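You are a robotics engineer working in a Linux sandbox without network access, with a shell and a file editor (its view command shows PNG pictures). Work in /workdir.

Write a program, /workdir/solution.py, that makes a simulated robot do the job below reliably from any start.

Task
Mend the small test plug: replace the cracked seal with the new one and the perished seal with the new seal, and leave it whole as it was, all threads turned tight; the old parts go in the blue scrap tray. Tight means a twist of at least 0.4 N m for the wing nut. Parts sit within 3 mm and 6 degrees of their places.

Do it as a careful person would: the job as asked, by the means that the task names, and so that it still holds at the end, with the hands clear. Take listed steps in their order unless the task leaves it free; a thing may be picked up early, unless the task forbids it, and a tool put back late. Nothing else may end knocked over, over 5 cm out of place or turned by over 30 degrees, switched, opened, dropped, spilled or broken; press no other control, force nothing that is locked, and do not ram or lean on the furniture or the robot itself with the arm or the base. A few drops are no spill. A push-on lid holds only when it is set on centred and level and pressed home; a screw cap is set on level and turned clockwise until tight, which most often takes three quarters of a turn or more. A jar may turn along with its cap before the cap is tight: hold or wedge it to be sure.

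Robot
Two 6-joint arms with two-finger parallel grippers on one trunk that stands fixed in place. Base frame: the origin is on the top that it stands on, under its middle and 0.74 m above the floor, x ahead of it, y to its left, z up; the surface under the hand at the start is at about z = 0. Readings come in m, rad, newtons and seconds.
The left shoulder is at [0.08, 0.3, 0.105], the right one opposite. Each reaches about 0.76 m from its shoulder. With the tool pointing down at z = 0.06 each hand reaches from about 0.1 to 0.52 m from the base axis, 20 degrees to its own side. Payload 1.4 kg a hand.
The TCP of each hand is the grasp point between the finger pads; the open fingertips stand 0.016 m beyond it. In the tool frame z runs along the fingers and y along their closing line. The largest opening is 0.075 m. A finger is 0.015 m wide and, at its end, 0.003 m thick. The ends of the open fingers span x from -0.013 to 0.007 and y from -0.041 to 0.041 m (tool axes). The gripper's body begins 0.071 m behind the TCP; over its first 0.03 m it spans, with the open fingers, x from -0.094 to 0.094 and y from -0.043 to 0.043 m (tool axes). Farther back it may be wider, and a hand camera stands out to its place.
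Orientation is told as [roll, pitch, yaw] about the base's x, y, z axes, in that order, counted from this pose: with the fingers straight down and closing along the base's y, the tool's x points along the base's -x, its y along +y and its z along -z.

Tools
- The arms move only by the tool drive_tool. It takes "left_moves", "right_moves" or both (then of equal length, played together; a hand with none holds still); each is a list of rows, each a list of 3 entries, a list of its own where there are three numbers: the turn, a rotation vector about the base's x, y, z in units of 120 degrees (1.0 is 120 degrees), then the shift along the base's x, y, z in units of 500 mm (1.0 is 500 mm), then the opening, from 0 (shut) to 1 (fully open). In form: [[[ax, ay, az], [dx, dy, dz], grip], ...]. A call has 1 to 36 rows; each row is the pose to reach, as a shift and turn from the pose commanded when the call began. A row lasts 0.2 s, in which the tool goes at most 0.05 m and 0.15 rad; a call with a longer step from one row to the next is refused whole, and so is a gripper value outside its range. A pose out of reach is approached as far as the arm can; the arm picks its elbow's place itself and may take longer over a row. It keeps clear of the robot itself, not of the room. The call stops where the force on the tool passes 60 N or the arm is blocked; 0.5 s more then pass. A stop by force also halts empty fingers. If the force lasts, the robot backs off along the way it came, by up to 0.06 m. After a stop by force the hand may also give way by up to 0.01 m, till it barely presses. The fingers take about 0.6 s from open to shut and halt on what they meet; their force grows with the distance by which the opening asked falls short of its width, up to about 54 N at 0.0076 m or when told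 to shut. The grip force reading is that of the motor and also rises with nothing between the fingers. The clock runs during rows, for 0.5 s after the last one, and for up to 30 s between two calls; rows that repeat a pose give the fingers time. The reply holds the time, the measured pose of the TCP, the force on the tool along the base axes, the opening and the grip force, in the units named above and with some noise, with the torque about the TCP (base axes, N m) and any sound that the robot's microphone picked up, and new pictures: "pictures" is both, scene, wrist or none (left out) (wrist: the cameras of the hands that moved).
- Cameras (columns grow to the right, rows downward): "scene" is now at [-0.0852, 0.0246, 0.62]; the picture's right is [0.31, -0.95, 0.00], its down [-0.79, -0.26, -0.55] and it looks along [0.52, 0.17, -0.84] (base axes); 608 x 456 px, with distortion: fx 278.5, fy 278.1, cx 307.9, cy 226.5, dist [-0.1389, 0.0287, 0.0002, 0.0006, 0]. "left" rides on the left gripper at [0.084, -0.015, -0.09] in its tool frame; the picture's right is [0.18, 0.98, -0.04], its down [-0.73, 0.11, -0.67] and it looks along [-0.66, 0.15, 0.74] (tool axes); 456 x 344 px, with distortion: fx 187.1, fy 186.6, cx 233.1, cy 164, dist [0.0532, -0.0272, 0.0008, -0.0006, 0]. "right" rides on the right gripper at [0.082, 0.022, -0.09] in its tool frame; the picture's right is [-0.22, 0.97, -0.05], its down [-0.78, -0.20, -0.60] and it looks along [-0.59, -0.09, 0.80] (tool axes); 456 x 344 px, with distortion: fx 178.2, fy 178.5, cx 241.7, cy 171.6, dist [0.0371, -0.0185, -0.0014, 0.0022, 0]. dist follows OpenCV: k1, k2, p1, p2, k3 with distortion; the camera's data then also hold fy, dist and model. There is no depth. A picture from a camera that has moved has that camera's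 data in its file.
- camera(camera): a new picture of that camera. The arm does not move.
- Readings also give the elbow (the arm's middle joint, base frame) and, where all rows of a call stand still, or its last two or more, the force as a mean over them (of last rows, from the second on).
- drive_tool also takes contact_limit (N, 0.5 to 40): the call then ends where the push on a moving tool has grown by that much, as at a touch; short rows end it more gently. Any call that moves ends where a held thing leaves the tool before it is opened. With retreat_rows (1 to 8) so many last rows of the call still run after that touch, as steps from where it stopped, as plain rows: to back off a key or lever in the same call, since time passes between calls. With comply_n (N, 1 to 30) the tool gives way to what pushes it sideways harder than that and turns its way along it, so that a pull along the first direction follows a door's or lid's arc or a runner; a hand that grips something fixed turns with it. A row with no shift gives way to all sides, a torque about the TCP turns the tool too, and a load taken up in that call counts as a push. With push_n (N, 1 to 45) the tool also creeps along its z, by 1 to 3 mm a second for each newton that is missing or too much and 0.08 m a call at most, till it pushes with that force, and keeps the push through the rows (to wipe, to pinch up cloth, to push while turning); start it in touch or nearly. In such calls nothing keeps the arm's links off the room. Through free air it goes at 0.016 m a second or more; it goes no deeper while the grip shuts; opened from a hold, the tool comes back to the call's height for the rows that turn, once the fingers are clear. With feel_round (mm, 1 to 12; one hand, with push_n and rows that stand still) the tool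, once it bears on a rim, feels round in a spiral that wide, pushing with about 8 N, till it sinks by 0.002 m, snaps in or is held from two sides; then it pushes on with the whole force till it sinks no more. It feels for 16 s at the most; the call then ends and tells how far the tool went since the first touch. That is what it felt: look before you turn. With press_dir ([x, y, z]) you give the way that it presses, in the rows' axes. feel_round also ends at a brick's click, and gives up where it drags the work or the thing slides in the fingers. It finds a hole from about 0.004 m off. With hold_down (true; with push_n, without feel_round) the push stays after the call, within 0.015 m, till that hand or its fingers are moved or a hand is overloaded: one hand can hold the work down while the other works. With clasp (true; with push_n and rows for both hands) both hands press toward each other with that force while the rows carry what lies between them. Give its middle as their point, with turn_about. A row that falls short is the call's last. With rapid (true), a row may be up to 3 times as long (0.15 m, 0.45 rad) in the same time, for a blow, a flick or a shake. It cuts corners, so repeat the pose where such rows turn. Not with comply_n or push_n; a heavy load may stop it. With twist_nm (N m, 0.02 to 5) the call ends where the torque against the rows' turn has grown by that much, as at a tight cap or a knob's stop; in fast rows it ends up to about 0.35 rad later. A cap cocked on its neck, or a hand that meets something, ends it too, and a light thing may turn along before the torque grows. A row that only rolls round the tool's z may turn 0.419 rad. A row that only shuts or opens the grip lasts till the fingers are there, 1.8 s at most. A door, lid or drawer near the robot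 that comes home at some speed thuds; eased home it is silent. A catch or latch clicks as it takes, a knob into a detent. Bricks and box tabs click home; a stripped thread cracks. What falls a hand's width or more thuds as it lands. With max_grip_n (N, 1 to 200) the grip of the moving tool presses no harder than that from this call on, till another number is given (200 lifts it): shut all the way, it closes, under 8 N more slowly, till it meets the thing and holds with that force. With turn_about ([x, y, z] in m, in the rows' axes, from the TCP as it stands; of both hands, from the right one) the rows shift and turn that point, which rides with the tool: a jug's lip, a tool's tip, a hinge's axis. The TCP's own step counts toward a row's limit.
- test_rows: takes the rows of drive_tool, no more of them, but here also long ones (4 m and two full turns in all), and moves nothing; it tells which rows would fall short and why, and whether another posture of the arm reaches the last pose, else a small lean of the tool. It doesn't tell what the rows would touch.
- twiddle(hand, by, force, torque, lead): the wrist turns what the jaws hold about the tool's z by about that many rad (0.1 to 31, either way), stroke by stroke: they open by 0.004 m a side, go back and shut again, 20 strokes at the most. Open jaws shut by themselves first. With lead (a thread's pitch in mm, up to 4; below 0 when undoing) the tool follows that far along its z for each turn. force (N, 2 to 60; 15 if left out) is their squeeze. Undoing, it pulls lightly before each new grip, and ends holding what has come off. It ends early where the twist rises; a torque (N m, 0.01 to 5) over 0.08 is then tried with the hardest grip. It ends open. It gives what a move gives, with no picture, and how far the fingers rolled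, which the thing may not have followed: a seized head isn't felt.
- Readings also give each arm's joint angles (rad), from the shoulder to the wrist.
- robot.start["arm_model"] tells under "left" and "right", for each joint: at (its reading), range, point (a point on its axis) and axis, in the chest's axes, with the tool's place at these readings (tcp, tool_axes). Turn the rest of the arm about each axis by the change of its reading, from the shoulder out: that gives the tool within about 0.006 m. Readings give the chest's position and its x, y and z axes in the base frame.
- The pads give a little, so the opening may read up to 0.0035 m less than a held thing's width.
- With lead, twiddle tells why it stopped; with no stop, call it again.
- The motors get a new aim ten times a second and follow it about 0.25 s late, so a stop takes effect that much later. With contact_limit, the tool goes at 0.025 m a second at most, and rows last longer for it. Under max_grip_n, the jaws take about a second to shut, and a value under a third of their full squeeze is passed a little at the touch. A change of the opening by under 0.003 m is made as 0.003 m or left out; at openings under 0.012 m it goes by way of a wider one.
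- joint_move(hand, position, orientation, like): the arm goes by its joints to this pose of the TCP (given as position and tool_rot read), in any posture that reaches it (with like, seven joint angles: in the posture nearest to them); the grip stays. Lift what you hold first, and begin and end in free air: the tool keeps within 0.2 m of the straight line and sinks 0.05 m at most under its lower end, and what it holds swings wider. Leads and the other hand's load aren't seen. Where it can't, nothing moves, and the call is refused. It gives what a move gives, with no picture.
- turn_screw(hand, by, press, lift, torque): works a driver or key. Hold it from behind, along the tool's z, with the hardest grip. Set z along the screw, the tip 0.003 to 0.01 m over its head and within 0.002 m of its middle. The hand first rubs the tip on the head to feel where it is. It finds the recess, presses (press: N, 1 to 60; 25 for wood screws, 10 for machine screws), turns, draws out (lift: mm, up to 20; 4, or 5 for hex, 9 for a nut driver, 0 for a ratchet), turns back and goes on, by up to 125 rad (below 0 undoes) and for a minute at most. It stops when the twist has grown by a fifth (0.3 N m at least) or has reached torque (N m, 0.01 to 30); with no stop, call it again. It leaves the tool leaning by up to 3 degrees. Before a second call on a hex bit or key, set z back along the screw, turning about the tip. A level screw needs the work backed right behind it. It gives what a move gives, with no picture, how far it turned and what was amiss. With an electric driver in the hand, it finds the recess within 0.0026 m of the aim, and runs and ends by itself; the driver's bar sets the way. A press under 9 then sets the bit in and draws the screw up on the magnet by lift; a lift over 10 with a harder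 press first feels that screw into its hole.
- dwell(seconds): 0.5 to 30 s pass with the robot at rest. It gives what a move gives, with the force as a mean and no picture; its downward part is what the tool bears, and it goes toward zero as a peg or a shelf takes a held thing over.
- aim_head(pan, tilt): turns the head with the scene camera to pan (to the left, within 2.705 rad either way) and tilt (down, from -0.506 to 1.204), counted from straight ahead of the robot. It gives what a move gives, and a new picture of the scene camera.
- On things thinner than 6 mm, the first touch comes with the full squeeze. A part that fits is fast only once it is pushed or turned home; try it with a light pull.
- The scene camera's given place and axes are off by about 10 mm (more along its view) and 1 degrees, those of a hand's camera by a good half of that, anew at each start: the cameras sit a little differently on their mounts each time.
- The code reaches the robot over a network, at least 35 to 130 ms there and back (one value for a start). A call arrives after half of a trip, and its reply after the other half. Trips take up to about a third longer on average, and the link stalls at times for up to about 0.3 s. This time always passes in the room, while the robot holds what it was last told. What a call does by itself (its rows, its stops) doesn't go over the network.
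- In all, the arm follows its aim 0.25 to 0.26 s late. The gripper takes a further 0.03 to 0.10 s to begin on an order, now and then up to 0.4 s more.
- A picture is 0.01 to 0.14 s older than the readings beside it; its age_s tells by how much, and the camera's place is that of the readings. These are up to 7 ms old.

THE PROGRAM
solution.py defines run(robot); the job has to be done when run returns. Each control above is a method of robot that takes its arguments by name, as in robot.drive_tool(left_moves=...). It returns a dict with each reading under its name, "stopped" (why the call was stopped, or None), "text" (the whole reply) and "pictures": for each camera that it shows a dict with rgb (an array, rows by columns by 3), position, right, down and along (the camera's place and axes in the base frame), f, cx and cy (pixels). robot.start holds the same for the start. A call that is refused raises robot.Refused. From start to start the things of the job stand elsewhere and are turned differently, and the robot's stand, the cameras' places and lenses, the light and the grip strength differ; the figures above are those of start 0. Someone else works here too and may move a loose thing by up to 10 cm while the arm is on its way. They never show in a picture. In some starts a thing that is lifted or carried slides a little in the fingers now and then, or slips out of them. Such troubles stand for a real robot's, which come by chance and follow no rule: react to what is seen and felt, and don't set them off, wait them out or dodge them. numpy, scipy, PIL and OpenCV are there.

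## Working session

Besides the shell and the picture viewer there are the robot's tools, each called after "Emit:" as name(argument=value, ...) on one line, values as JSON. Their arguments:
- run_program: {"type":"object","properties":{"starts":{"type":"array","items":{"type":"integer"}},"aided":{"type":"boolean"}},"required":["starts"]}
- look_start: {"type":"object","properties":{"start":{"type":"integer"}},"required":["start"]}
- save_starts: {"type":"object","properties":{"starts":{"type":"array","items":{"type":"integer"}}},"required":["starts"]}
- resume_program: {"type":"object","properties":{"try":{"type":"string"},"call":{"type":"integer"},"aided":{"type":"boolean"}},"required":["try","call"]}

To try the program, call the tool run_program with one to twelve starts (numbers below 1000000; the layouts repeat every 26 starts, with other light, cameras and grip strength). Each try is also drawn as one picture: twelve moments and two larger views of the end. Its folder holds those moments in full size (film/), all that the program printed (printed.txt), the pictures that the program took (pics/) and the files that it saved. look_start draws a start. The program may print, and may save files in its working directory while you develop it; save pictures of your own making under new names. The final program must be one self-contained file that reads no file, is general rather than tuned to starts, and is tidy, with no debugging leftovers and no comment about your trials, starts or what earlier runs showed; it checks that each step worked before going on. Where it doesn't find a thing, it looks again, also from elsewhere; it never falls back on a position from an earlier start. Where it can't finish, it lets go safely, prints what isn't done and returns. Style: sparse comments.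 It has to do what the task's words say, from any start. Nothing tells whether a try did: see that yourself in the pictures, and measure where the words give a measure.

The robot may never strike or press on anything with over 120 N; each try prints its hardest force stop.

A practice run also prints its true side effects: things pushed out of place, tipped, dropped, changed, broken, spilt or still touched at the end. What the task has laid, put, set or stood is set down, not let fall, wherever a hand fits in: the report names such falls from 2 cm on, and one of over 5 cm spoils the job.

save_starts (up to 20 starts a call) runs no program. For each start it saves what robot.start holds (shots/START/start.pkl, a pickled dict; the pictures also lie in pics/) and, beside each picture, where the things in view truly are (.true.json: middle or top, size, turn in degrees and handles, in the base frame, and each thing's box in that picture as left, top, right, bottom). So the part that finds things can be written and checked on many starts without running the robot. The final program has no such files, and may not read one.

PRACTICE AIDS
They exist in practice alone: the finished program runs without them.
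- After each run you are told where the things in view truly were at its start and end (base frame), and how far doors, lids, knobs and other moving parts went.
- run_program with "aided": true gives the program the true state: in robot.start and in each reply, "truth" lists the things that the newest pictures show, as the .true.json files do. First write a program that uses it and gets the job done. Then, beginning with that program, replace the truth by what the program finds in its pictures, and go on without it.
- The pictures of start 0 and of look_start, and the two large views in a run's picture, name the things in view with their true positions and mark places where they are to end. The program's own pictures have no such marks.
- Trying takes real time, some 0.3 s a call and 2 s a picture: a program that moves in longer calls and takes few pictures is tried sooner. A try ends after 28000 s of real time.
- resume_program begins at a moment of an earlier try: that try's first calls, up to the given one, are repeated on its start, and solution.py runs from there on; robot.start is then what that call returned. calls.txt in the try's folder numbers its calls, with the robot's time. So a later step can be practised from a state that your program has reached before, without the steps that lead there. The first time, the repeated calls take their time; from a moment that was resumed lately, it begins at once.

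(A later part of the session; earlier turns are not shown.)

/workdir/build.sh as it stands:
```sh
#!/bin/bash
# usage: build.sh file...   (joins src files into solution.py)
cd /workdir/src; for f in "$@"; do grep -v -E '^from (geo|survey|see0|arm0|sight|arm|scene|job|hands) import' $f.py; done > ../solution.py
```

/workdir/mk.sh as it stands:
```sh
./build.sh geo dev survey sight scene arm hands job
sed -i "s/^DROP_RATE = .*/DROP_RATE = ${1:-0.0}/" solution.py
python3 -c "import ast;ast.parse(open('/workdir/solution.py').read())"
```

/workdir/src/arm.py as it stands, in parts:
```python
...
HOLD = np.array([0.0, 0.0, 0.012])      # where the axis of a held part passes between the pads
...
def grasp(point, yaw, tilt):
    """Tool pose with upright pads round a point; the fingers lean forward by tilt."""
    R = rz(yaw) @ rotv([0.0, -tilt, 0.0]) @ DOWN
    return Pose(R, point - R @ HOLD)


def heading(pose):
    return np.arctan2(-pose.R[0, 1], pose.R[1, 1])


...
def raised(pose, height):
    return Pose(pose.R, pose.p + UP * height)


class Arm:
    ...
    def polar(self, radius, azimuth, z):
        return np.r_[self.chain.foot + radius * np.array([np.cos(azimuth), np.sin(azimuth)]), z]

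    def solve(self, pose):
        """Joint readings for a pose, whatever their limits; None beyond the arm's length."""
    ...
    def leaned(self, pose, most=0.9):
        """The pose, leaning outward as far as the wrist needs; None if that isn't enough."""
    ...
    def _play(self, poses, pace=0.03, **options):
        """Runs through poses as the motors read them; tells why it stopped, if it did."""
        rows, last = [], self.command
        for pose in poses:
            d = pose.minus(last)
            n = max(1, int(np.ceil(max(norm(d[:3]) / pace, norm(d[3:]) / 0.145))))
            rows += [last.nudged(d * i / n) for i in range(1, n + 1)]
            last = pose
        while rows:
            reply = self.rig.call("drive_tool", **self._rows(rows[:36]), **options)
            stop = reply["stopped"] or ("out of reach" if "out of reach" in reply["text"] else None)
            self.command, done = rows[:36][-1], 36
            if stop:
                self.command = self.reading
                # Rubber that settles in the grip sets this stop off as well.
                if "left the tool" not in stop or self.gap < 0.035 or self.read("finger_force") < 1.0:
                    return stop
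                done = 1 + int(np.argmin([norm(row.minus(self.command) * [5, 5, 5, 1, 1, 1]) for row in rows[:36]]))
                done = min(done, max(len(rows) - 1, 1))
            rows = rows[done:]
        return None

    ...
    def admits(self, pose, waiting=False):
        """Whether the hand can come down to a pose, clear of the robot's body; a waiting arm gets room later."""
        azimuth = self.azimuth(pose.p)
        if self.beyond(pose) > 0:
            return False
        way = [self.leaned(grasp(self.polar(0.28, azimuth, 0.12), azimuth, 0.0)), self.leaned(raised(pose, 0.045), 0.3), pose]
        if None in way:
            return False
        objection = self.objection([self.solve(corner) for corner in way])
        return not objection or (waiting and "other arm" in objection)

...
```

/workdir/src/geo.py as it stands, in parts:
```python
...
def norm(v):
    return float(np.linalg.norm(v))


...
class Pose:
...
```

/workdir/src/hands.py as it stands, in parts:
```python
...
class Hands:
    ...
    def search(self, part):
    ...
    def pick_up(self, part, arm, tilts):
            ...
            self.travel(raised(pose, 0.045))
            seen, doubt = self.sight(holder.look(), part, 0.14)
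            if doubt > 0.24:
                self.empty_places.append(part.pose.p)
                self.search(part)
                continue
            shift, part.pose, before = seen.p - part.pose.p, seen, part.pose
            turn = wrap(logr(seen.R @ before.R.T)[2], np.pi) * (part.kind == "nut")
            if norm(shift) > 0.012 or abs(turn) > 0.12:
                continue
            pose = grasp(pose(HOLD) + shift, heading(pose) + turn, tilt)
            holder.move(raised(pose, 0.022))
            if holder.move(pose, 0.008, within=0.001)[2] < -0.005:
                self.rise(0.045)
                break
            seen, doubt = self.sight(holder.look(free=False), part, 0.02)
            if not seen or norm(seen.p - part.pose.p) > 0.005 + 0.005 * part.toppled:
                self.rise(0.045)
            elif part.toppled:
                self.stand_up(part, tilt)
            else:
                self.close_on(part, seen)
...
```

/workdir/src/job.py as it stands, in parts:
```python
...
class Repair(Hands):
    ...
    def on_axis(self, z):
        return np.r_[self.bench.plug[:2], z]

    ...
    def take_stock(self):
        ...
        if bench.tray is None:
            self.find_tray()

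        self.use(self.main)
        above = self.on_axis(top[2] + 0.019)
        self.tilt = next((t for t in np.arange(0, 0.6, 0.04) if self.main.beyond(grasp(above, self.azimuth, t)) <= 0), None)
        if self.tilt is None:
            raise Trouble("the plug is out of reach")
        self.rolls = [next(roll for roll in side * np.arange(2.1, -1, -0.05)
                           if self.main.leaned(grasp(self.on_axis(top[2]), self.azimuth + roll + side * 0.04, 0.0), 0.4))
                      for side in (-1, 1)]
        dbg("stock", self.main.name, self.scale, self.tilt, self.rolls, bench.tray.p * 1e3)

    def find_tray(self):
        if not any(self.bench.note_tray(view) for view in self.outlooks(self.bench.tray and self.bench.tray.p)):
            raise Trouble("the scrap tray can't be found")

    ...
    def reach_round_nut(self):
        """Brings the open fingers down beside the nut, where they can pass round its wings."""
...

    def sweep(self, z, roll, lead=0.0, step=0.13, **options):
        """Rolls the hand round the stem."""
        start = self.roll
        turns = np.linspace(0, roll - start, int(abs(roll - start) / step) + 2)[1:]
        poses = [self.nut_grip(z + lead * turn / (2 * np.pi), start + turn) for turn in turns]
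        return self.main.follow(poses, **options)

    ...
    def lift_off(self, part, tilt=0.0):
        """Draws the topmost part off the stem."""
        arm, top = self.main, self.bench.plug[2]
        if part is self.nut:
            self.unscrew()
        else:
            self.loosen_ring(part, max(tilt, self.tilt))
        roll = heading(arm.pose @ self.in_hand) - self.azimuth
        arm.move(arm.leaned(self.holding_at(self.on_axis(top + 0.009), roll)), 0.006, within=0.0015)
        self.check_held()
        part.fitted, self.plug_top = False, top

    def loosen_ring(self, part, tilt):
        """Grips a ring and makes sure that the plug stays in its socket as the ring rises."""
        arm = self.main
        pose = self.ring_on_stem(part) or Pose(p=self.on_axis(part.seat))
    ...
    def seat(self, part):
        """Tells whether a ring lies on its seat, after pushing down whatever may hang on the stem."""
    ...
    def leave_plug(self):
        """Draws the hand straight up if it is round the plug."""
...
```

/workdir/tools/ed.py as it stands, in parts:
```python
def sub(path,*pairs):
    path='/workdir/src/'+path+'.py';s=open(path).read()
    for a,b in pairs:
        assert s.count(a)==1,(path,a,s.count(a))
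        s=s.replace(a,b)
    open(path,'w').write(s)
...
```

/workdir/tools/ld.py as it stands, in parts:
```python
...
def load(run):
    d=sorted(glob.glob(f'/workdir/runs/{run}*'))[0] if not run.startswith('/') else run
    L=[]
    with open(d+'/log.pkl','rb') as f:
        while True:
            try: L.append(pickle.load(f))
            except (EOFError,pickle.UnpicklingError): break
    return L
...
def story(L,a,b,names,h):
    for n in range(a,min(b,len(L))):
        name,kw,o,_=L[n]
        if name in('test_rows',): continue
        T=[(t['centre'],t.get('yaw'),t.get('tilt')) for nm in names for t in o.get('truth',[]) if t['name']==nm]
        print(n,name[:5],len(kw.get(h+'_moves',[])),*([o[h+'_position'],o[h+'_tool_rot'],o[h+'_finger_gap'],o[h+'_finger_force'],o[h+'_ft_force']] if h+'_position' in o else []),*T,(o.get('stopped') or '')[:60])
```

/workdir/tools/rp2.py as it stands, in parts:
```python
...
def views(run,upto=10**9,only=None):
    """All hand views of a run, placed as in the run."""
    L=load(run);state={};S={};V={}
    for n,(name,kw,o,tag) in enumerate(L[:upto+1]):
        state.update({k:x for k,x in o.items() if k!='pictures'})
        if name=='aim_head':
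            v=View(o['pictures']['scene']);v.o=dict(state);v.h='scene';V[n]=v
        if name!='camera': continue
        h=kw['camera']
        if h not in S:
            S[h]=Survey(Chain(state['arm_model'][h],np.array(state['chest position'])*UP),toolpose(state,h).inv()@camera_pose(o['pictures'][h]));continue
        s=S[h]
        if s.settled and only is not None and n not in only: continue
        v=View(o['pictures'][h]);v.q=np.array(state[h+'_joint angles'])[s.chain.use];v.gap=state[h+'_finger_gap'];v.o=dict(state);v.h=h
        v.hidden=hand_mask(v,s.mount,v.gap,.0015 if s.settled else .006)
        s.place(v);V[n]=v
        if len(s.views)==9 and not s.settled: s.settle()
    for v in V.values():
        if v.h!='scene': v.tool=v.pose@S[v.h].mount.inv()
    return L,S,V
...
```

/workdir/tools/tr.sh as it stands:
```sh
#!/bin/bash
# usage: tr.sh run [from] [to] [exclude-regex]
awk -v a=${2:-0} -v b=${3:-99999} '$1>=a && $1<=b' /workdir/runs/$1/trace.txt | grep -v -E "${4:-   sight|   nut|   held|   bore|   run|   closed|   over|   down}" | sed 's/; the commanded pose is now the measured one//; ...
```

```bash
cd /workdir && cat tools/ld.py; python3 - <<'E'
import sys; sys.path.insert(0,'tools')
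from ld import *
import numpy as np
np.set_printoptions(precision=3,suppress=True,linewidth=200)
for run,a,b in (('023_start50',360,372),('023_start54',455,465),('023_start49',520,532)):
    L=load(run)
    print(run)
    for i in range(a,b):
        n,kw,o,_=L[i]
        if n=='drive_tool':
            k=[k for k in kw if k.endswith('moves')][0]
            h=k[:-6]
            print(i,n,len(kw[k]),np.array(kw[k][-1][0])*120,np.array(kw[k][-1][1])*500,kw[k][-1][2],'|',np.array(o[h+'_position']),np.array(o[h+'_joint angles']),o['stopped'])
        else: print(i,n,o['text'][:150].replace('\n',' ') if n=='test_rows' else '')
E
```

```text
import pickle,glob,numpy as np,cv2
def load(run):
    d=sorted(glob.glob(f'/workdir/runs/{run}*'))[0] if not run.startswith('/') else run
    L=[]
    with open(d+'/log.pkl','rb') as f:
        while True:
            try: L.append(pickle.load(f))
            except (EOFError,pickle.UnpicklingError): break
    return L
def mosaic(ims,n,path,scale=1):
    ims=[cv2.resize(i,None,fx=scale,fy=scale,interpolation=cv2.INTER_CUBIC) if scale!=1 else i for i in ims]
    H=max(i.shape[0] for i in ims);W=max(i.shape[1] for i in ims)
    ims=[np.pad(i if i.ndim==3 else np.dstack([i]*3),((0,H-i.shape[0]),(0,W-i.shape[1]),(0,0))) for i in ims]
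    while len(ims)%n: ims.append(np.zeros_like(ims[0]))
    cv2.imwrite(path,np.vstack([np.hstack(ims[i:i+n]) for i in range(0,len(ims),n)])[:,:,::-1])
def label(im,t):
    im=np.ascontiguousarray(im).copy()
    cv2.putText(im,str(t),(3,14),cv2.FONT_HERSHEY_SIMPLEX,.45,(0,0,0),3);cv2.putText(im,str(t),(3,14),cv2.FONT_HERSHEY_SIMPLEX,.45,(0,255,0),1);return im
def story(L,a,b,names,h):
    for n in range(a,min(b,len(L))):
        name,kw,o,_=L[n]
        if name in('test_rows',): continue
        T=[(t['centre'],t.get('yaw'),t.get('tilt')) for nm in names for t in o.get('truth',[]) if t['name']==nm]
        print(n,name[:5],len(kw.get(h+'_moves',[])),*([o[h+'_position'],o[h+'_tool_rot'],o[h+'_finger_gap'],o[h+'_finger_force'],o[h+'_ft_force']] if h+'_position' in o else []),*T,(o.get('stopped') or '')[:60])
023_start50
360 test_rows every row is in reach
361 drive_tool 2 [0. 0. 0.] [0. 0. 0.] 0.8808807371912329 | [0.425 0.383 0.154] [-0.23   0.52   0.     1.038  1.489  1.555  0.002] None
362 test_rows every row is in reach
363 drive_tool 22 [   2.754    4.76  -112.454] [-280.337 -195.576  -95.323] 0.8808807371912329 | [0.144 0.185 0.063] [ 1.093 -0.351  0.     2.358  1.138  1.539 -0.646] None
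364 drive_tool 1 [0. 0. 0.] [0. 0. 0.] 0.8808807371912329 | [0.144 0.186 0.062] [ 1.087 -0.351  0.     2.36   1.138  1.538 -0.649] None
365 camera 
366 drive_tool 2 [ 0.027  0.02  -0.001] [ -4.601  -1.756 -22.951] 0.8808807371912329 | [0.139 0.184 0.041] [ 1.115 -0.328  0.     2.435  1.042  1.538 -0.625] None
367 drive_tool 3 [ 0.004  0.003 -0.   ] [ -0.319  -0.333 -22.085] 0.8808807371912329 | [0.14  0.182 0.021] [ 1.117 -0.291  0.     2.492  0.944  1.538 -0.621] None
368 drive_tool 1 [-0.027  0.148  0.038] [-1.765 -1.116 -1.796] 0.8808807371912329 | [0.14  0.182 0.021] [ 1.119 -0.291  0.     2.492  0.944  1.538 -0.62 ] None
369 drive_tool 1 [-0.027  0.148  0.038] [-1.675 -1.206 -1.886] 0.8808807371912329 | [0.14  0.182 0.021] [ 1.119 -0.291  0.     2.492  0.944  1.538 -0.62 ] None
370 drive_tool 1 [-0.027  0.148  0.038] [-1.675 -1.206 -1.886] 0.8808807371912329 | [0.14  0.182 0.021] [ 1.119 -0.291  0.     2.492  0.944  1.538 -0.62 ] None
371 drive_tool 5 [-0.03  -0.068  0.016] [ 0.516  0.363 40.071] 0.8808807371912329 | [0.14  0.183 0.056] [ 1.114 -0.34   0.     2.381  1.108  1.538 -0.623] None
023_start54
455 camera 
456 test_rows every row is in reach
457 drive_tool 2 [0. 0. 0.] [0. 0. 0.] 0.8713547419845907 | [0.385 0.116 0.149] [ 0.508  0.52   0.     1.058  1.477  1.546 -0.021] None
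458 test_rows every row is in reach
459 drive_tool 15 [ -0.466  -0.03  -30.749] [-237.099   30.419  -81.405] 0.8713547419845907 | [0.149 0.149 0.067] [ 1.018 -0.265  0.     2.274  1.044  1.541 -0.042] None
460 drive_tool 1 [0. 0. 0.] [0. 0. 0.] 0.8713547419845907 | [0.149 0.149 0.067] [ 1.018 -0.265  0.     2.274  1.044  1.541 -0.042] None
461 camera 
462 drive_tool 2 [-0.018  0.076 -0.002] [ -8.492   2.917 -22.931] 0.8713547419845907 | [0.141 0.15  0.045] [ 1.051 -0.267  0.     2.365  0.951  1.541 -0.012] None
463 drive_tool 3 [-0.001  0.004 -0.   ] [ -0.239  -0.221 -22.016] 0.8713547419845907 | [0.14  0.15  0.035] [ 1.054 -0.257  0.     2.398  0.906  1.541 -0.009] None
464 drive_tool 3 [-0.063  0.027 -0.013] [ 0.119  0.048 25.984] 0.8713547419845907 | [0.139 0.149 0.059] [ 1.059 -0.279  0.     2.316  1.016  1.541 -0.003] None
023_start49
520 test_rows left hand would fall short: row 1, 2, 3 (row 1: the arm would meet the other arm; short by 0.174 m and 0.716 rad; no clear posture reaches the last po
521 test_rows every row is in reach
522 drive_tool 18 [ -3.85    2.494 -78.769] [ 130.572 -294.878  123.23 ] 0.8440339574812757 | [ 0.249 -0.301  0.183] [ 0.002 -0.204  0.     1.765  1.489  1.571 -0.024] None
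523 test_rows every row is in reach
524 drive_tool 2 [0. 0. 0.] [0. 0. 0.] 0.9507006241479423 | [0.247 0.299 0.185] [ 0.009 -0.215  0.     1.761  1.496  1.583  0.033] None
525 test_rows every row is in reach
526 drive_tool 19 [   2.939    2.057 -101.641] [-146.204 -309.886 -128.735] 0.9507006241479423 | [ 0.102 -0.013  0.059] [ 1.477  0.305  0.     1.726  1.058  1.574 -0.264] None
527 drive_tool 1 [0. 0. 0.] [0. 0. 0.] 0.9507006241479423 | [ 0.102 -0.013  0.06 ] [ 1.475  0.305  0.     1.726  1.059  1.574 -0.265] None
528 camera 
529 drive_tool 2 [ 0.001 -0.002  0.   ] [  0.256  -0.292 -23.047] 0.9507006241479423 | [ 0.102 -0.013  0.036] [ 1.477  0.326  0.     1.794  0.969  1.574 -0.264] None
530 drive_tool 3 [-0.001  0.002 -0.   ] [ -0.25   -0.035 -22.051] 0.9507006241479423 | [ 0.101 -0.012  0.03 ] [ 1.477  0.333  0.     1.812  0.946  1.574 -0.264] None
531 drive_tool 3 [-0.055 -0.006  0.039] [ 0.257  0.075 26.561] 0.9507006241479423 | [ 0.102 -0.011  0.051] [ 1.475  0.316  0.     1.749  1.035  1.574 -0.267] None
```

```bash
cd /workdir && W=250 bash tools/tr.sh 023_start49 300 660 "   sight|   bore|   held|   nut|   run"; 
```

```text
307 STEP lay_aside pressure plate
312 on stem pressure plate [0.56 0.36 0.36 0.35] 0 new seal [-0.15 -0.67]
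316 closed pressure plate 52.8 28.8 [ 0.62 0. 18.16] [-0.49 0.37 18.33]
319 follows pressure plate 7.172 1.155 0.147
323 spot [188. -56. 0.] 0.27
335 STEP scrap perished seal
340 on stem perished seal [0.56 0.4 0.53 0.32] 0 old seal [ 0.07 -0.45]
347 closed perished seal 48.5 5.4 [ 1.35 0. 19.34] [ 2.22 0.57 16.53]
350 follows perished seal 11.392 1.153 0.001
355 spot [116. 0. 0.] 1.123
372 >> test_rows left hand would fall short: row 1, 2, 3 (row 1: the arm would meet the other arm; short by 0.158 m and 0.716 rad; no clear posture reaches the last pose from here)
372 pick perished seal left [116.75 -0.75 0. ] 0.06 0.0 -0.4
410 align -0.0 16.25 0.0 20.645
410 survey left [0.15 0.06 0. ] [-5.57 -1.05 6.82 0.59 0.29 -0.72 0. -0.23 0.42 2.74 -0.64 -2.22 1.76 -0.04 -0.64] [0, 179, 263, 363, 357, 455, 657, 451, 401] 2
411 >> test_rows left hand would fall short: row 3 (row 3: the arm would meet the robot's body; short by 0.013 m and 0.0 rad; no clear posture reaches the last pose from here; it does with the tool turned by [0.052, 0
412 >> test_rows left hand would fall short: row 3 (row 3: the arm would meet the robot's body; short by 0.004 m and 0.0 rad; no clear posture reaches the last pose from here; it does with the tool turned by [-0.052, 
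   (+3)
416 pick perished seal left [116.75 -0.75 0. ] 0.24 0.0 1.6
429 closed perished seal 48.5 5.2 [ 0.16 0. 16.12] [ 2.23 0.31 20.43]
436 in tray [229.63 238.51 0. ] [157.38 118.75] [] [([0.228, 0.238, 0.009], -63.0, 0)]
437 tray [-33. 10. 6.] 0.0 1.167 0.0
443 SLID perished seal [ 0.69 -0. 2.14] [0. 0. 0.]
453 in tray [229.26 238.16 0. ] [156.62 119.5 ] [array([235.76, 204.66, 4.5 ])] [([0.228, 0.238, 0.009], -63.0, 0)]
453 STEP lay_aside yellow spacer
460 on stem yellow spacer [0.57 0.4 0.49 0.39] 0 spacer [-0.9 -0.6]
467 closed yellow spacer 49.9 25.9 [ 1.2 0. 20.26] [-0.28 0.31 20.5 ]
470 follows yellow spacer 10.539 0.985 0.111
475 spot [ 380. -136. 0.] 0.271
489 STEP scrap cracked seal
494 on stem cracked seal [0.49 0.37 0.43 0.34] 0 old seal [-1.8 -1.2]
500 closed cracked seal 48.5 4.7 [ 2.2 0. 18.68] [ 2.33 1.37 17.13]
503 follows cracked seal 8.154 0.856 0.33
506 spot [116. 0. 0.] 1.123
520 >> test_rows left hand would fall short: row 1, 2, 3 (row 1: the arm would meet the other arm; short by 0.174 m and 0.716 rad; no clear posture reaches the last pose from here)
520 pick cracked seal left [116.25 1. 0. ] 0.06 0.0 -0.4
523 pick cracked seal left [116.25 1. 0. ] 0.06 0.0 -0.4
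530 >> drive_tool left hand out of reach, approached as far as the arm can: row 2 (row 2: the arm would meet the robot's body; short by 0.008 m and 0.0 rad)
530 SLIPPED out of reach [([0.114, 0.0, 0.001], None, None)]
538 on stem cracked seal [0.42 0.55 0.36 0.31] 1 plate [-0.22 -0.3 ]
550 on stem cracked seal [0.44 0.55 0.36 0.3 ] 1 plate [-0.07 -0.3 ]
   (+1)
567 >> test_rows left hand would fall short: row 1, 2, 3 (row 1: the arm would meet the other arm; short by 0.174 m and 0.716 rad; no clear posture reaches the last pose from here)
567 pick cracked seal left [116.25 0.75 0. ] 0.06 0.0 -0.4
570 >> test_rows left hand would fall short: row 3 (row 3: the arm would meet the robot's body; short by 0.007 m and 0.0 rad; no clear posture reaches the last pose from here; it does with the tool turned by [0.052, 0
571 pick cracked seal left [116.25 0.75 0. ] 0.113 0.0 -0.0
587 closed cracked seal 48.7 4.5 [-1.44 0. 16.21] [ 1.58 -1.13 13.23]
594 in tray [229.76 238.84 0. ] [156.25 120.25] [array([236.01, 204.84, 4.5 ])] [([0.228, 0.238, 0.009], -63.0, 0)]
595 tray [33. 0. 6.] -1.4 1.536 0.0
612 in tray [229.36 238.36 0. ] [155.88 120.25] [array([235.61, 204.86, 4.5 ]), array([214.86, 269.36, 4.5 ])] [([0.228, 0.238, 0.009], -63.0, 0)]
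612 STEP put_on lower new seal
613 pick lower new seal right [ 280. -263.75 4.5 ] 0.08 0.16 -0.0
616 pick lower new seal right [ 280. -263.75 4.5 ] 0.08 0.16 -0.0
630 closed lower new seal 48.0 3.6 [ 0.71 0. 18.5 ] [ 2.15 0.56 16.76]
645 entered [ 0.71 -0.42 -1.46] [-0. 0. -0.] [([0.262, -0.148, 0.001], None, None), ([0.315, -0.017, 0.121], None, None)] [([0.315, -0.017, 0.076], -81.0, 0)]
659 on stem lower new seal [0.61 0.43 0.56 0.45] 0 new seal [0.15 0. ]
659 STEP put_on yellow spacer
660 pick yellow spacer right [ 378.75 -135. 0. ] 0.08 0.16 -0.0
```

```bash
cd /workdir && W=250 bash tools/tr.sh 023_start50 370 430 "   sight|   bore|   held|   nut|   run"; echo; W=250 bash tools/tr.sh 023_start54 463 530 "   sight|   bore|   held|   nut|   run"; ls runs/023_start49 runs/023_start49/film | head -40
```

```text
370 >> drive_tool left hand out of reach, approached as far as the arm can: row 1 (row 1: the arm would meet the robot's body; short by 0.003 m and 0.0 rad)
370 SLIPPED out of reach [([0.14, 0.182, 0.005], None, None), ([0.192, 0.057, 0.005], None, None)]
376 on stem lower new seal [0.43 0.53 0.37 0.31] 1 plate [-0.98 -0.3 ]
389 on stem lower new seal [0.44 0.52 0.36 0.32] 1 plate [-1.27 0.23]
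   (+1)
404 >> test_rows left hand would fall short: row 3 (row 3: the arm would meet the robot's body; short by 0.013 m and 0.0 rad; no clear posture reaches the last pose from here; it does with the tool turned by [0.052, 0
405 >> test_rows left hand would fall short: row 3 (row 3: the arm would meet the robot's body; short by 0.044 m and 0.0 rad; no clear posture reaches the last pose from here; it does with the tool turned by [-0.052, 
   (+3)
411 >> test_rows right hand would fall short: row 1, 2, 3 (row 1: the arm would meet the other arm; short by 0.046 m and 0.192 rad; no clear posture reaches the last pose from here)
411 pick lower new seal left [140.25 182. 0. ] 0.345 0.45 0.827
424 closed lower new seal 42.8 3.3 [ 3.6 0. 19.83] [ 4.64 -0.64 17.67]
427 spot [144. -12. 0.] 0.45

463 >> drive_tool left hand out of reach, approached as far as the arm can: row 2 (row 2: the arm would meet the robot's body; short by 0.006 m and 0.0 rad)
463 SLIPPED out of reach [([0.384, 0.118, 0.06], None, None), ([0.142, 0.155, 0.003], None, None)]
469 on stem upper new seal [0.36 0.55 0.35 0.3 ] 1 old seal [-2.62 0.23]
480 on stem upper new seal [0.33 0.54 0.33 0.31] 1 old seal [-2.55 0.52]
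   (+1)
495 >> test_rows left hand would fall short: row 3 (row 3: the arm would meet the robot's body; short by 0.004 m and 0.0 rad; no clear posture reaches the last pose from here; it does with the tool turned by [0.087, 0
496 pick upper new seal left [134.75 158.25 0. ] 0.08 0.04 0.401
509 closed upper new seal 41.9 2.7 [ 1.06 0. 19.06] [ 1.06 -0.13 19.25]
520 entered [ 0.57 -0.42 3.92] [ 0. -0. 0.] [([0.384, 0.118, 0.06], None, None), ([0.384, 0.119, 0.104], None, None)] [([0.383, 0.119, 0.07], -129.0, 0)]
runs/023_start49:
calls.txt
film
film.png
log.pkl
pics
printed.txt
solution.py
trace.txt

runs/023_start49/film:
00_0s.png
01_32s.png
02_76s.png
03_120s.png
04_182s.png
05_301s.png
06_425s.png
07_648s.png
08_763s.png
09_894s.png
10_1103s.png
11_1249s.png
```

```bash
cd /workdir && cat tools/ed.py && python3 - <<'E'
import sys; sys.path.insert(0,'tools')
from ed import *
sub('arm',
("""        way = [self.leaned(grasp(self.polar(0.28, azimuth, 0.12), azimuth, 0.0)), self.leaned(raised(pose, 0.045), 0.3), pose]
        if None in way:
            return False
        objection = self.objection([self.solve(corner) for corner in way])
""",
"""        way = [self.leaned(grasp(self.polar(0.28, azimuth, 0.12), azimuth, 0.0)), self.leaned(raised(pose, 0.045), 0.3)]
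        if None in way:
            return False
        for body in (self.chain.foot - pose.p[:2], -pose.p[:2]):
            way.append(Pose(pose.R, pose.p + np.r_[0.005 * body / norm(body), -0.002]))
        angles = [self.solve(corner) for corner in way]
        if any(q is None for q in angles):
            return False
        objection = self.objection(angles)
"""))
sub('hands',
("""            if norm(shift) > 0.012 or abs(turn) > 0.12:
                continue
            pose = grasp(pose(HOLD) + shift, heading(pose) + turn, tilt)
""",
"""            pose = grasp(pose(HOLD) + shift, heading(pose) + turn, tilt)
            if norm(shift) > 0.012 or abs(turn) > 0.12 or (norm(shift) > 0.002 and not holder.admits(pose)):
                continue
"""))
sub('job',
("""        self.rolls = [next(roll for roll in side * np.arange(2.1, -1, -0.05)
                           if self.main.leaned(grasp(self.on_axis(top[2]), self.azimuth + roll + side * 0.04, 0.0), 0.4))
                      for side in (-1, 1)]
""",
"""        self.rolls = [next(roll for roll in side * np.arange(2.1, -1, -0.05) if self.can_roll(roll + side * 0.04))
                      for side in (-1, 1)]
"""),
("""    def find_tray(self):
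""",
"""    def can_roll(self, roll):
        return all(self.main.leaned(grasp(self.on_axis(z), self.azimuth + roll, tilt), most)
                   for z in (self.nut.seat, self.bench.plug[2]) for tilt, most in ((0.0, 0.4), (self.tilt, 0.85)))

    def find_tray(self):
"""),
("""        if part is self.nut:
            try:
                self.reach_round_nut()
                part.fitted = True
            except Slipped:
                part.fitted = False
            self.leave_plug()
        else:
            part.fitted = self.seat(part)
        if not part.fitted:
            self.search(part)
""",
"""        if part.fitted or not part.laid:
            part.fitted = self.nut_on_stem() if part is self.nut else self.seat(part)
        if not part.fitted:
            self.search(part)
"""),
("""    def sweep(self, z, roll, lead=0.0""",
"""    def nut_on_stem(self):
        try:
            self.reach_round_nut()
            self.nut.fitted = True
        except Slipped:
            self.nut.fitted = False
        self.leave_plug()
        return self.nut.fitted

    def sweep(self, z, roll, lead=0.0"""))
E
grep -h "stock" runs/02[0-3]*/trace.txt | cut -c1-100; grep -n "laid" src/*.py
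```

```text
def sub(path,*pairs):
    path='/workdir/src/'+path+'.py';s=open(path).read()
    for a,b in pairs:
        assert s.count(a)==1,(path,a,s.count(a))
        s=s.replace(a,b)
    open(path,'w').write(s)
def between(path,start,end,new):
    path='/workdir/src/'+path+'.py';s=open(path).read()
    assert s.count(start)==1,(path,start,s.count(start))
    i=s.index(start);j=s.index(end,i+1) if end else len(s)
    open(path,'w').write(s[:i]+new+s[j:])
34 stock left 0.977 0.0 [-2.1, 2.1] [541.57 310.1    0.  ]
34 stock right 1.065 0.12 [-2.1, 2.1] [270.53 157.08   0.  ]
34 stock left 1.055 0.0 [-2.1, 2.1] [551.45 396.7    0.  ]
34 stock right 0.947 0.08 [-2.1, 2.0500000000000003] [267.65 127.47   0.  ]
34 stock left 0.975 0.0 [-2.1, 2.1] [540.76 309.97   0.  ]
34 stock right 1.064 0.12 [-2.1, 2.1] [270.41 157.66   0.  ]
34 stock right 0.946 0.08 [-2.1, 2.0500000000000003] [267.13 126.36   0.  ]
34 stock right 1.064 0.16 [-2.1, 2.0500000000000003] [238.18 241.48   0.  ]
34 stock left 0.953 0.0 [-2.1, 2.1] [461.29 392.18   0.  ]
34 stock left 0.961 0.04 [-2.1, 2.0500000000000003] [542.36 362.58   0.  ]
43 stock left 0.946 0.04 [-2.0500000000000003, 2.1] [630.47 320.59   0.  ]
43 stock left 1.054 0.0 [-2.1, 2.1] [551.49 399.99   0.  ]
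43 stock right 0.945 0.08 [-2.1, 2.0500000000000003] [267.56 127.93   0.  ]
41 stock left 0.953 0.0 [-2.1, 2.1] [460.21 391.95   0.  ]
43 stock left 0.961 0.04 [-2.1, 2.0500000000000003] [540.87 361.1    0.  ]
43 stock right 0.928 0.12 [-2.1, 2.0500000000000003] [606.4  12.3   0. ]
43 stock left 0.976 0.0 [-2.1, 2.1] [543.26 310.34   0.  ]
43 stock right 1.065 0.12 [-2.1, 2.1] [271.37 165.86   0.  ]
43 stock right 0.946 0.08 [-2.1, 2.0500000000000003] [250.95 128.92   0.  ]
43 stock right 1.066 0.16 [-2.1, 2.0500000000000003] [232.95 231.72   0.  ]
41 stock left 0.961 0.0 [-2.1, 2.1] [465.02 393.53   0.  ]
43 stock left 0.96 0.04 [-2.1, 2.0500000000000003] [540.2  362.29   0.  ]
43 stock left 0.947 0.04 [-2.0500000000000003, 2.1] [617.45 315.88   0.  ]
43 stock right 0.926 0.12 [-2.1, 2.0500000000000003] [594.23  19.03   0.  ]
src/hands.py:21:        self.laid, self.blocked = True, []
src/hands.py:251:        self.held, self.in_hand, part.laid, part.blocked = part, in_hand, False, []
src/hands.py:304:        self.held, part.pose, part.laid = None, pose, True
src/job.py:303:        if part in self.scrapped() and (part.laid or part.blocked or self.plan_grip(arm, part, self.TILTS)[0] > 2):
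src/job.py:469:        if part.fitted or not part.laid:
```

```bash
cd /workdir && bash mk.sh
```

```text
(no output)
```

Emit:
run_program(starts=[86,82,67,73,78,61,62,63,64,65,66,68], aided=true)

```text
start 86: the program ran to its end; ended at 947 s after 730 calls; force stops 0; side effects: none; picture: runs/024_start86/film.png
truly, at the start (base frame, m): new seal middle [0.119, 0.059, 0.005]; yellow spacer middle [0.344, -0.061, 0.07], turned -175.0 degrees; new seal middle [0.343, 0.052, 0.005]; pressure plate middle [0.344, -0.061, 0.091], turned -175.0 degrees; wing nut middle [0.344, -0.061, 0.111], turned -175.0 degrees; cracked seal middle [0.344, -0.061, 0.06]; perished seal middle [0.344, -0.061, 0.081]; blue scrap tray inside top [0.583, 0.009, 0.003], turned -140.0 degrees; leaflet middle [0.377, -0.35, 0.124], turned -174.0 degrees; test plug body middle [0.344, -0.061, 0.07], turned -175.0 degrees; blue scrap tray middle [0.583, 0.009, 0.014], turned -140.0 degrees
truly, at the end (base frame, m): new seal middle [0.343, -0.06, 0.081]; yellow spacer middle [0.344, -0.061, 0.07], turned -179.0 degrees; new seal middle [0.343, -0.062, 0.06]; pressure plate middle [0.344, -0.061, 0.091], turned -169.0 degrees; wing nut middle [0.344, -0.061, 0.111], turned -166.0 degrees; cracked seal middle [0.599, 0.049, 0.009]; perished seal middle [0.564, -0.003, 0.009]; blue scrap tray inside top [0.583, 0.011, 0.003], turned -140.0 degrees; leaflet middle [0.377, -0.35, 0.124], turned -174.0 degrees; test plug body middle [0.344, -0.061, 0.07], turned -177.0 degrees
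The plug is mended and tight, and the old seals are in the scrap tray.

start 82: the program ran to its end; ended at 1124 s after 977 calls; force stops 0; side effects: none; picture: runs/024_start82/film.png
truly, at the start (base frame, m): new seal middle [0.463, 0.063, -0.004]; yellow spacer middle [0.385, 0.042, 0.063], turned -96.0 degrees; new seal middle [0.176, -0.215, -0.004]; pressure plate middle [0.385, 0.042, 0.085], turned -96.0 degrees; wing nut middle [0.385, 0.042, 0.104], turned -96.0 degrees; cracked seal middle [0.385, 0.042, 0.053]; perished seal middle [0.385, 0.042, 0.074]; blue scrap tray inside top [0.361, 0.349, -0.006], turned -99.0 degrees; blue scrap tray middle [0.361, 0.349, 0.006], turned -99.0 degrees; test plug body middle [0.385, 0.042, 0.063], turned -96.0 degrees; leaflet middle [0.663, -0.017, 0.134], turned -96.0 degrees
truly, at the end (base frame, m): new seal middle [0.383, 0.044, 0.074]; yellow spacer middle [0.384, 0.042, 0.063], turned -65.0 degrees; new seal middle [0.384, 0.043, 0.053]; pressure plate middle [0.385, 0.042, 0.085], turned -53.0 degrees; wing nut middle [0.385, 0.042, 0.104], turned -58.0 degrees; cracked seal middle [0.369, 0.379, 0.0]; perished seal middle [0.358, 0.316, 0.0]; blue scrap tray inside top [0.361, 0.349, -0.006], turned -99.0 degrees; blue scrap tray middle [0.361, 0.349, 0.006], turned -99.0 degrees; test plug body middle [0.385, 0.042, 0.063], turned -98.0 degrees
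The plug is mended and tight, and the old seals are in the scrap tray.

start 67: the program ran to its end; ended at 994 s after 774 calls; force stops 0; side effects: none; picture: runs/024_start67/film.png
truly, at the start (base frame, m): new seal middle [0.139, 0.259, -0.003]; yellow spacer middle [0.318, 0.131, 0.064], turned -137.0 degrees; new seal middle [0.456, 0.187, -0.003]; pressure plate middle [0.318, 0.131, 0.085], turned -137.0 degrees; wing nut middle [0.318, 0.131, 0.105], turned -137.0 degrees; cracked seal middle [0.318, 0.132, 0.053]; perished seal middle [0.318, 0.132, 0.074]; blue scrap tray inside top [0.536, 0.299, -0.005], turned -104.0 degrees; blue scrap tray middle [0.536, 0.299, 0.006], turned -104.0 degrees; test plug body middle [0.318, 0.131, 0.063], turned -137.0 degrees; leaflet middle [0.496, -0.048, 0.115], turned -135.0 degrees
truly, at the end (base frame, m): new seal middle [0.317, 0.131, 0.053]; yellow spacer middle [0.318, 0.131, 0.064], turned -52.0 degrees; new seal middle [0.318, 0.131, 0.074]; pressure plate middle [0.318, 0.131, 0.085], turned -76.0 degrees; wing nut middle [0.318, 0.131, 0.105], turned -133.0 degrees; cracked seal middle [0.54, 0.335, 0.001]; perished seal middle [0.526, 0.267, 0.001]; blue scrap tray inside top [0.536, 0.299, -0.005], turned -104.0 degrees; test plug body middle [0.318, 0.131, 0.063], turned -140.0 degrees; blue scrap tray middle [0.536, 0.299, 0.006], turned -104.0 degrees; leaflet middle [0.496, -0.048, 0.115], turned -135.0 degrees
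The plug is mended and tight, and the old seals are in the scrap tray.

start 73: the program ran to its end; ended at 1049 s after 760 calls; force stops 0; side effects: none; picture: runs/024_start73/film.png
truly, at the start (base frame, m): new seal middle [0.226, 0.249, 0.003]; yellow spacer middle [0.338, 0.228, 0.078], turned -137.0 degrees; new seal middle [0.464, 0.243, 0.003]; pressure plate middle [0.338, 0.228, 0.102], turned -137.0 degrees; wing nut middle [0.338, 0.228, 0.124], turned -137.0 degrees; cracked seal middle [0.339, 0.228, 0.066]; perished seal middle [0.339, 0.228, 0.09]; blue scrap tray inside top [0.555, 0.395, 0.0], turned -151.0 degrees; test plug body middle [0.338, 0.228, 0.077], turned -137.0 degrees; blue scrap tray middle [0.555, 0.395, 0.011], turned -151.0 degrees; leaflet middle [0.599, 0.07, 0.135], turned -136.0 degrees
truly, at the end (base frame, m): new seal middle [0.337, 0.228, 0.066]; yellow spacer middle [0.337, 0.228, 0.078], turned -116.0 degrees; new seal middle [0.338, 0.227, 0.09]; pressure plate middle [0.338, 0.228, 0.102], turned -121.0 degrees; wing nut middle [0.338, 0.228, 0.124], turned -53.0 degrees; cracked seal middle [0.589, 0.404, 0.007]; perished seal middle [0.525, 0.38, 0.007]; blue scrap tray inside top [0.555, 0.395, 0.0], turned -151.0 degrees; test plug body middle [0.338, 0.228, 0.077], turned -139.0 degrees; blue scrap tray middle [0.555, 0.395, 0.011], turned -151.0 degrees; leaflet middle [0.599, 0.07, 0.135], turned -136.0 degrees
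The plug is mended and tight, and the old seals are in the scrap tray.

start 78: the program ran to its end; ended at 1050 s after 760 calls; force stops 0; side effects: none; picture: runs/024_start78/film.png
truly, at the start (base frame, m): new seal middle [0.264, 0.053, 0.007]; yellow spacer middle [0.318, 0.148, 0.082], turned -139.0 degrees; new seal middle [0.204, 0.156, 0.007]; pressure plate middle [0.318, 0.148, 0.106], turned -139.0 degrees; wing nut middle [0.318, 0.148, 0.128], turned -139.0 degrees; cracked seal middle [0.318, 0.148, 0.07]; perished seal middle [0.318, 0.148, 0.094]; blue scrap tray inside top [0.436, 0.279, 0.004], turned -158.0 degrees; blue scrap tray middle [0.436, 0.279, 0.016], turned -158.0 degrees; test plug body middle [0.318, 0.148, 0.081], turned -139.0 degrees; leaflet middle [0.476, -0.13, 0.137], turned -136.0 degrees
truly, at the end (base frame, m): new seal middle [0.319, 0.149, 0.094]; yellow spacer middle [0.317, 0.149, 0.082], turned -114.0 degrees; new seal middle [0.319, 0.148, 0.07]; pressure plate middle [0.317, 0.148, 0.106], turned -126.0 degrees; wing nut middle [0.318, 0.148, 0.128], turned -97.0 degrees; cracked seal middle [0.467, 0.293, 0.011]; perished seal middle [0.405, 0.268, 0.011]; blue scrap tray inside top [0.436, 0.279, 0.004], turned -158.0 degrees; test plug body middle [0.318, 0.148, 0.081], turned -141.0 degrees; leaflet middle [0.476, -0.13, 0.137], turned -136.0 degrees; blue scrap tray middle [0.436, 0.279, 0.016], turned -158.0 degrees
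The plug is mended and tight, and the old seals are in the scrap tray.

start 61: the program ran to its end; ended at 980 s after 719 calls; force stops 0; side effects: none; picture: runs/024_start61/film.png
truly, at the start (base frame, m): new seal middle [0.155, 0.229, 0.004]; yellow spacer middle [0.296, 0.165, 0.07], turned -128.0 degrees; new seal middle [0.371, 0.049, 0.004]; pressure plate middle [0.296, 0.165, 0.091], turned -129.0 degrees; wing nut middle [0.296, 0.165, 0.111], turned -129.0 degrees; cracked seal middle [0.296, 0.165, 0.06]; perished seal middle [0.296, 0.165, 0.081]; blue scrap tray inside top [0.494, 0.347, 0.002], turned -125.0 degrees; blue scrap tray middle [0.494, 0.347, 0.013], turned -125.0 degrees; test plug body middle [0.296, 0.165, 0.069], turned -129.0 degrees; leaflet middle [0.537, -0.043, 0.123], turned -128.0 degrees
truly, at the end (base frame, m): new seal middle [0.296, 0.164, 0.081]; yellow spacer middle [0.296, 0.165, 0.07], turned -49.0 degrees; new seal middle [0.297, 0.165, 0.06]; pressure plate middle [0.295, 0.165, 0.091], turned -86.0 degrees; wing nut middle [0.295, 0.165, 0.111], turned -50.0 degrees; cracked seal middle [0.514, 0.374, 0.008]; perished seal middle [0.464, 0.324, 0.008]; blue scrap tray inside top [0.494, 0.347, 0.002], turned -125.0 degrees; test plug body middle [0.295, 0.165, 0.069], turned -131.0 degrees; blue scrap tray middle [0.494, 0.347, 0.013], turned -125.0 degrees; leaflet middle [0.537, -0.043, 0.123], turned -128.0 degrees
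The plug is mended and tight, and the old seals are in the scrap tray.

start 62: the program ran to its end; ended at 1032 s after 828 calls; force stops 0; side effects: none; picture: runs/024_start62/film.png
truly, at the start (base frame, m): new seal middle [0.4, -0.029, 0.007]; yellow spacer middle [0.343, 0.064, 0.083], turned -84.0 degrees; new seal middle [0.375, -0.294, 0.007]; pressure plate middle [0.343, 0.064, 0.107], turned -84.0 degrees; wing nut middle [0.343, 0.064, 0.13], turned -84.0 degrees; cracked seal middle [0.343, 0.065, 0.071]; perished seal middle [0.343, 0.065, 0.095]; blue scrap tray inside top [0.269, 0.33, 0.004], turned -105.0 degrees; blue scrap tray middle [0.269, 0.33, 0.014], turned -105.0 degrees; test plug body middle [0.343, 0.064, 0.082], turned -84.0 degrees; leaflet middle [0.561, 0.058, 0.124], turned -93.0 degrees
truly, at the end (base frame, m): new seal middle [0.343, 0.066, 0.071]; yellow spacer middle [0.343, 0.064, 0.083], turned -87.0 degrees; new seal middle [0.343, 0.064, 0.096]; pressure plate middle [0.343, 0.064, 0.108], turned -89.0 degrees; wing nut middle [0.343, 0.064, 0.13], turned 16.0 degrees; cracked seal middle [0.278, 0.361, 0.011]; perished seal middle [0.262, 0.296, 0.011]; blue scrap tray inside top [0.269, 0.33, 0.004], turned -105.0 degrees; blue scrap tray middle [0.269, 0.33, 0.014], turned -105.0 degrees; test plug body middle [0.343, 0.064, 0.082], turned -85.0 degrees; leaflet middle [0.561, 0.058, 0.124], turned -93.0 degrees
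The plug is mended and tight, and the old seals are in the scrap tray.

start 63: the program ran to its end; ended at 1005 s after 766 calls; force stops 0; side effects: none; picture: runs/024_start63/film.png
truly, at the start (base frame, m): new seal middle [0.227, 0.035, -0.002]; yellow spacer middle [0.356, 0.214, 0.068], turned -141.0 degrees; new seal middle [0.327, 0.054, -0.002]; pressure plate middle [0.356, 0.214, 0.09], turned -141.0 degrees; wing nut middle [0.356, 0.214, 0.111], turned -141.0 degrees; cracked seal middle [0.356, 0.214, 0.057]; perished seal middle [0.356, 0.214, 0.079]; blue scrap tray inside top [0.457, 0.373, -0.005], turned -132.0 degrees; test plug body middle [0.356, 0.214, 0.067], turned -141.0 degrees; blue scrap tray middle [0.457, 0.373, 0.005], turned -132.0 degrees; leaflet middle [0.649, 0.043, 0.119], turned -141.0 degrees
truly, at the end (base frame, m): new seal middle [0.357, 0.214, 0.079]; yellow spacer middle [0.356, 0.214, 0.068], turned -79.0 degrees; new seal middle [0.356, 0.214, 0.057]; pressure plate middle [0.356, 0.214, 0.09], turned -88.0 degrees; wing nut middle [0.356, 0.214, 0.111], turned -147.0 degrees; cracked seal middle [0.476, 0.396, 0.001]; perished seal middle [0.427, 0.345, 0.001]; blue scrap tray inside top [0.457, 0.373, -0.005], turned -132.0 degrees; test plug body middle [0.356, 0.214, 0.067], turned -142.0 degrees; blue scrap tray middle [0.457, 0.373, 0.005], turned -132.0 degrees
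The plug is mended and tight, and the old seals are in the scrap tray.

start 64: the program ran to its end; ended at 1005 s after 837 calls; force stops 0; side effects: none; picture: runs/024_start64/film.png
truly, at the start (base frame, m): new seal middle [0.445, -0.213, -0.003]; yellow spacer middle [0.366, -0.055, 0.07], turned -83.0 degrees; new seal middle [0.233, -0.048, -0.003]; pressure plate middle [0.366, -0.055, 0.093], turned -83.0 degrees; wing nut middle [0.366, -0.055, 0.114], turned -83.0 degrees; cracked seal middle [0.366, -0.055, 0.058]; perished seal middle [0.366, -0.055, 0.081]; blue scrap tray inside top [0.346, 0.21, -0.005], turned -59.0 degrees; blue scrap tray middle [0.346, 0.21, 0.006], turned -59.0 degrees; test plug body middle [0.366, -0.055, 0.069], turned -83.0 degrees; leaflet middle [0.651, -0.055, 0.126], turned -90.0 degrees
truly, at the end (base frame, m): new seal middle [0.364, -0.057, 0.082]; yellow spacer middle [0.366, -0.055, 0.07], turned 11.0 degrees; new seal middle [0.364, -0.057, 0.058]; pressure plate middle [0.366, -0.056, 0.093], turned -37.0 degrees; wing nut middle [0.366, -0.055, 0.115], turned 38.0 degrees; cracked seal middle [0.365, 0.183, 0.001]; perished seal middle [0.327, 0.239, 0.001]; blue scrap tray inside top [0.346, 0.21, -0.005], turned -59.0 degrees; blue scrap tray middle [0.346, 0.21, 0.006], turned -59.0 degrees; test plug body middle [0.366, -0.055, 0.069], turned -85.0 degrees
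The plug is mended and tight, and the old seals are in the scrap tray.

start 65: the program ran to its end; ended at 1043 s after 777 calls; force stops 0; side effects: none; picture: runs/024_start65/film.png
truly, at the start (base frame, m): new seal middle [0.306, 0.137, 0.003]; yellow spacer middle [0.357, 0.206, 0.07], turned -137.0 degrees; new seal middle [0.224, 0.23, 0.003]; pressure plate middle [0.357, 0.206, 0.091], turned -137.0 degrees; wing nut middle [0.357, 0.206, 0.111], turned -137.0 degrees; cracked seal middle [0.357, 0.206, 0.059]; perished seal middle [0.357, 0.206, 0.081]; blue scrap tray inside top [0.419, 0.367, 0.001], turned -122.0 degrees; test plug body middle [0.357, 0.206, 0.069], turned -137.0 degrees; blue scrap tray middle [0.419, 0.367, 0.012], turned -122.0 degrees; leaflet middle [0.578, 0.06, 0.126], turned -130.0 degrees
truly, at the end (base frame, m): new seal middle [0.357, 0.206, 0.081]; yellow spacer middle [0.357, 0.206, 0.07], turned -92.0 degrees; new seal middle [0.358, 0.206, 0.059]; pressure plate middle [0.357, 0.206, 0.091], turned -78.0 degrees; wing nut middle [0.357, 0.206, 0.111], turned -59.0 degrees; cracked seal middle [0.437, 0.395, 0.007]; perished seal middle [0.409, 0.332, 0.007]; blue scrap tray inside top [0.419, 0.367, 0.001], turned -122.0 degrees; test plug body middle [0.357, 0.206, 0.069], turned -139.0 degrees; blue scrap tray middle [0.419, 0.367, 0.012], turned -122.0 degrees; leaflet middle [0.578, 0.06, 0.126], turned -130.0 degrees
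The plug is mended and tight, and the old seals are in the scrap tray.

start 66: the program ran to its end; ended at 1062 s after 795 calls; force stops 0; side effects: none; picture: runs/024_start66/film.png
truly, at the start (base frame, m): new seal middle [0.111, 0.101, 0.004]; yellow spacer middle [0.394, 0.139, 0.076], turned -140.0 degrees; new seal middle [0.25, 0.146, 0.004]; pressure plate middle [0.394, 0.139, 0.099], turned -140.0 degrees; wing nut middle [0.394, 0.139, 0.12], turned -140.0 degrees; cracked seal middle [0.395, 0.139, 0.065]; perished seal middle [0.395, 0.139, 0.087]; blue scrap tray inside top [0.54, 0.369, 0.002], turned -175.0 degrees; test plug body middle [0.394, 0.139, 0.075], turned -140.0 degrees; blue scrap tray middle [0.54, 0.369, 0.013], turned -175.0 degrees; leaflet middle [0.526, -0.077, 0.125], turned -130.0 degrees
truly, at the end (base frame, m): new seal middle [0.394, 0.139, 0.087]; yellow spacer middle [0.394, 0.139, 0.076], turned -119.0 degrees; new seal middle [0.392, 0.14, 0.065]; pressure plate middle [0.394, 0.139, 0.099], turned -127.0 degrees; wing nut middle [0.394, 0.139, 0.12], turned -147.0 degrees; cracked seal middle [0.573, 0.37, 0.008]; perished seal middle [0.503, 0.364, 0.008]; blue scrap tray inside top [0.54, 0.369, 0.002], turned -175.0 degrees; test plug body middle [0.394, 0.139, 0.075], turned -142.0 degrees; blue scrap tray middle [0.54, 0.369, 0.013], turned -175.0 degrees; leaflet middle [0.526, -0.077, 0.125], turned -130.0 degrees
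The plug is mended and tight, and the old seals are in the scrap tray.

start 68: the program ran to its end; ended at 1019 s after 887 calls; force stops 0; side effects: none; picture: runs/024_start68/film.png
truly, at the start (base frame, m): new seal middle [0.201, -0.116, 0.0]; yellow spacer middle [0.356, -0.034, 0.068], turned -87.0 degrees; new seal middle [0.475, -0.189, 0.0]; pressure plate middle [0.356, -0.034, 0.09], turned -87.0 degrees; wing nut middle [0.356, -0.034, 0.11], turned -87.0 degrees; cracked seal middle [0.356, -0.033, 0.057]; perished seal middle [0.356, -0.033, 0.079]; blue scrap tray inside top [0.398, 0.237, -0.002], turned -48.0 degrees; blue scrap tray middle [0.398, 0.237, 0.009], turned -48.0 degrees; test plug body middle [0.356, -0.034, 0.067], turned -87.0 degrees; leaflet middle [0.648, -0.124, 0.135], turned -80.0 degrees
truly, at the end (base frame, m): new seal middle [0.356, -0.033, 0.079]; yellow spacer middle [0.356, -0.034, 0.068], turned -50.0 degrees; new seal middle [0.354, -0.036, 0.057]; pressure plate middle [0.356, -0.034, 0.09], turned 1.0 degrees; wing nut middle [0.356, -0.034, 0.11], turned -138.0 degrees; cracked seal middle [0.421, 0.207, 0.004]; perished seal middle [0.373, 0.251, 0.004]; blue scrap tray inside top [0.399, 0.232, -0.002], turned -48.0 degrees; blue scrap tray middle [0.399, 0.232, 0.009], turned -48.0 degrees; test plug body middle [0.356, -0.034, 0.067], turned -89.0 degrees; leaflet middle [0.648, -0.124, 0.135], turned -80.0 degrees
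The plug is mended and tight, and the old seals are in the scrap tray.
```

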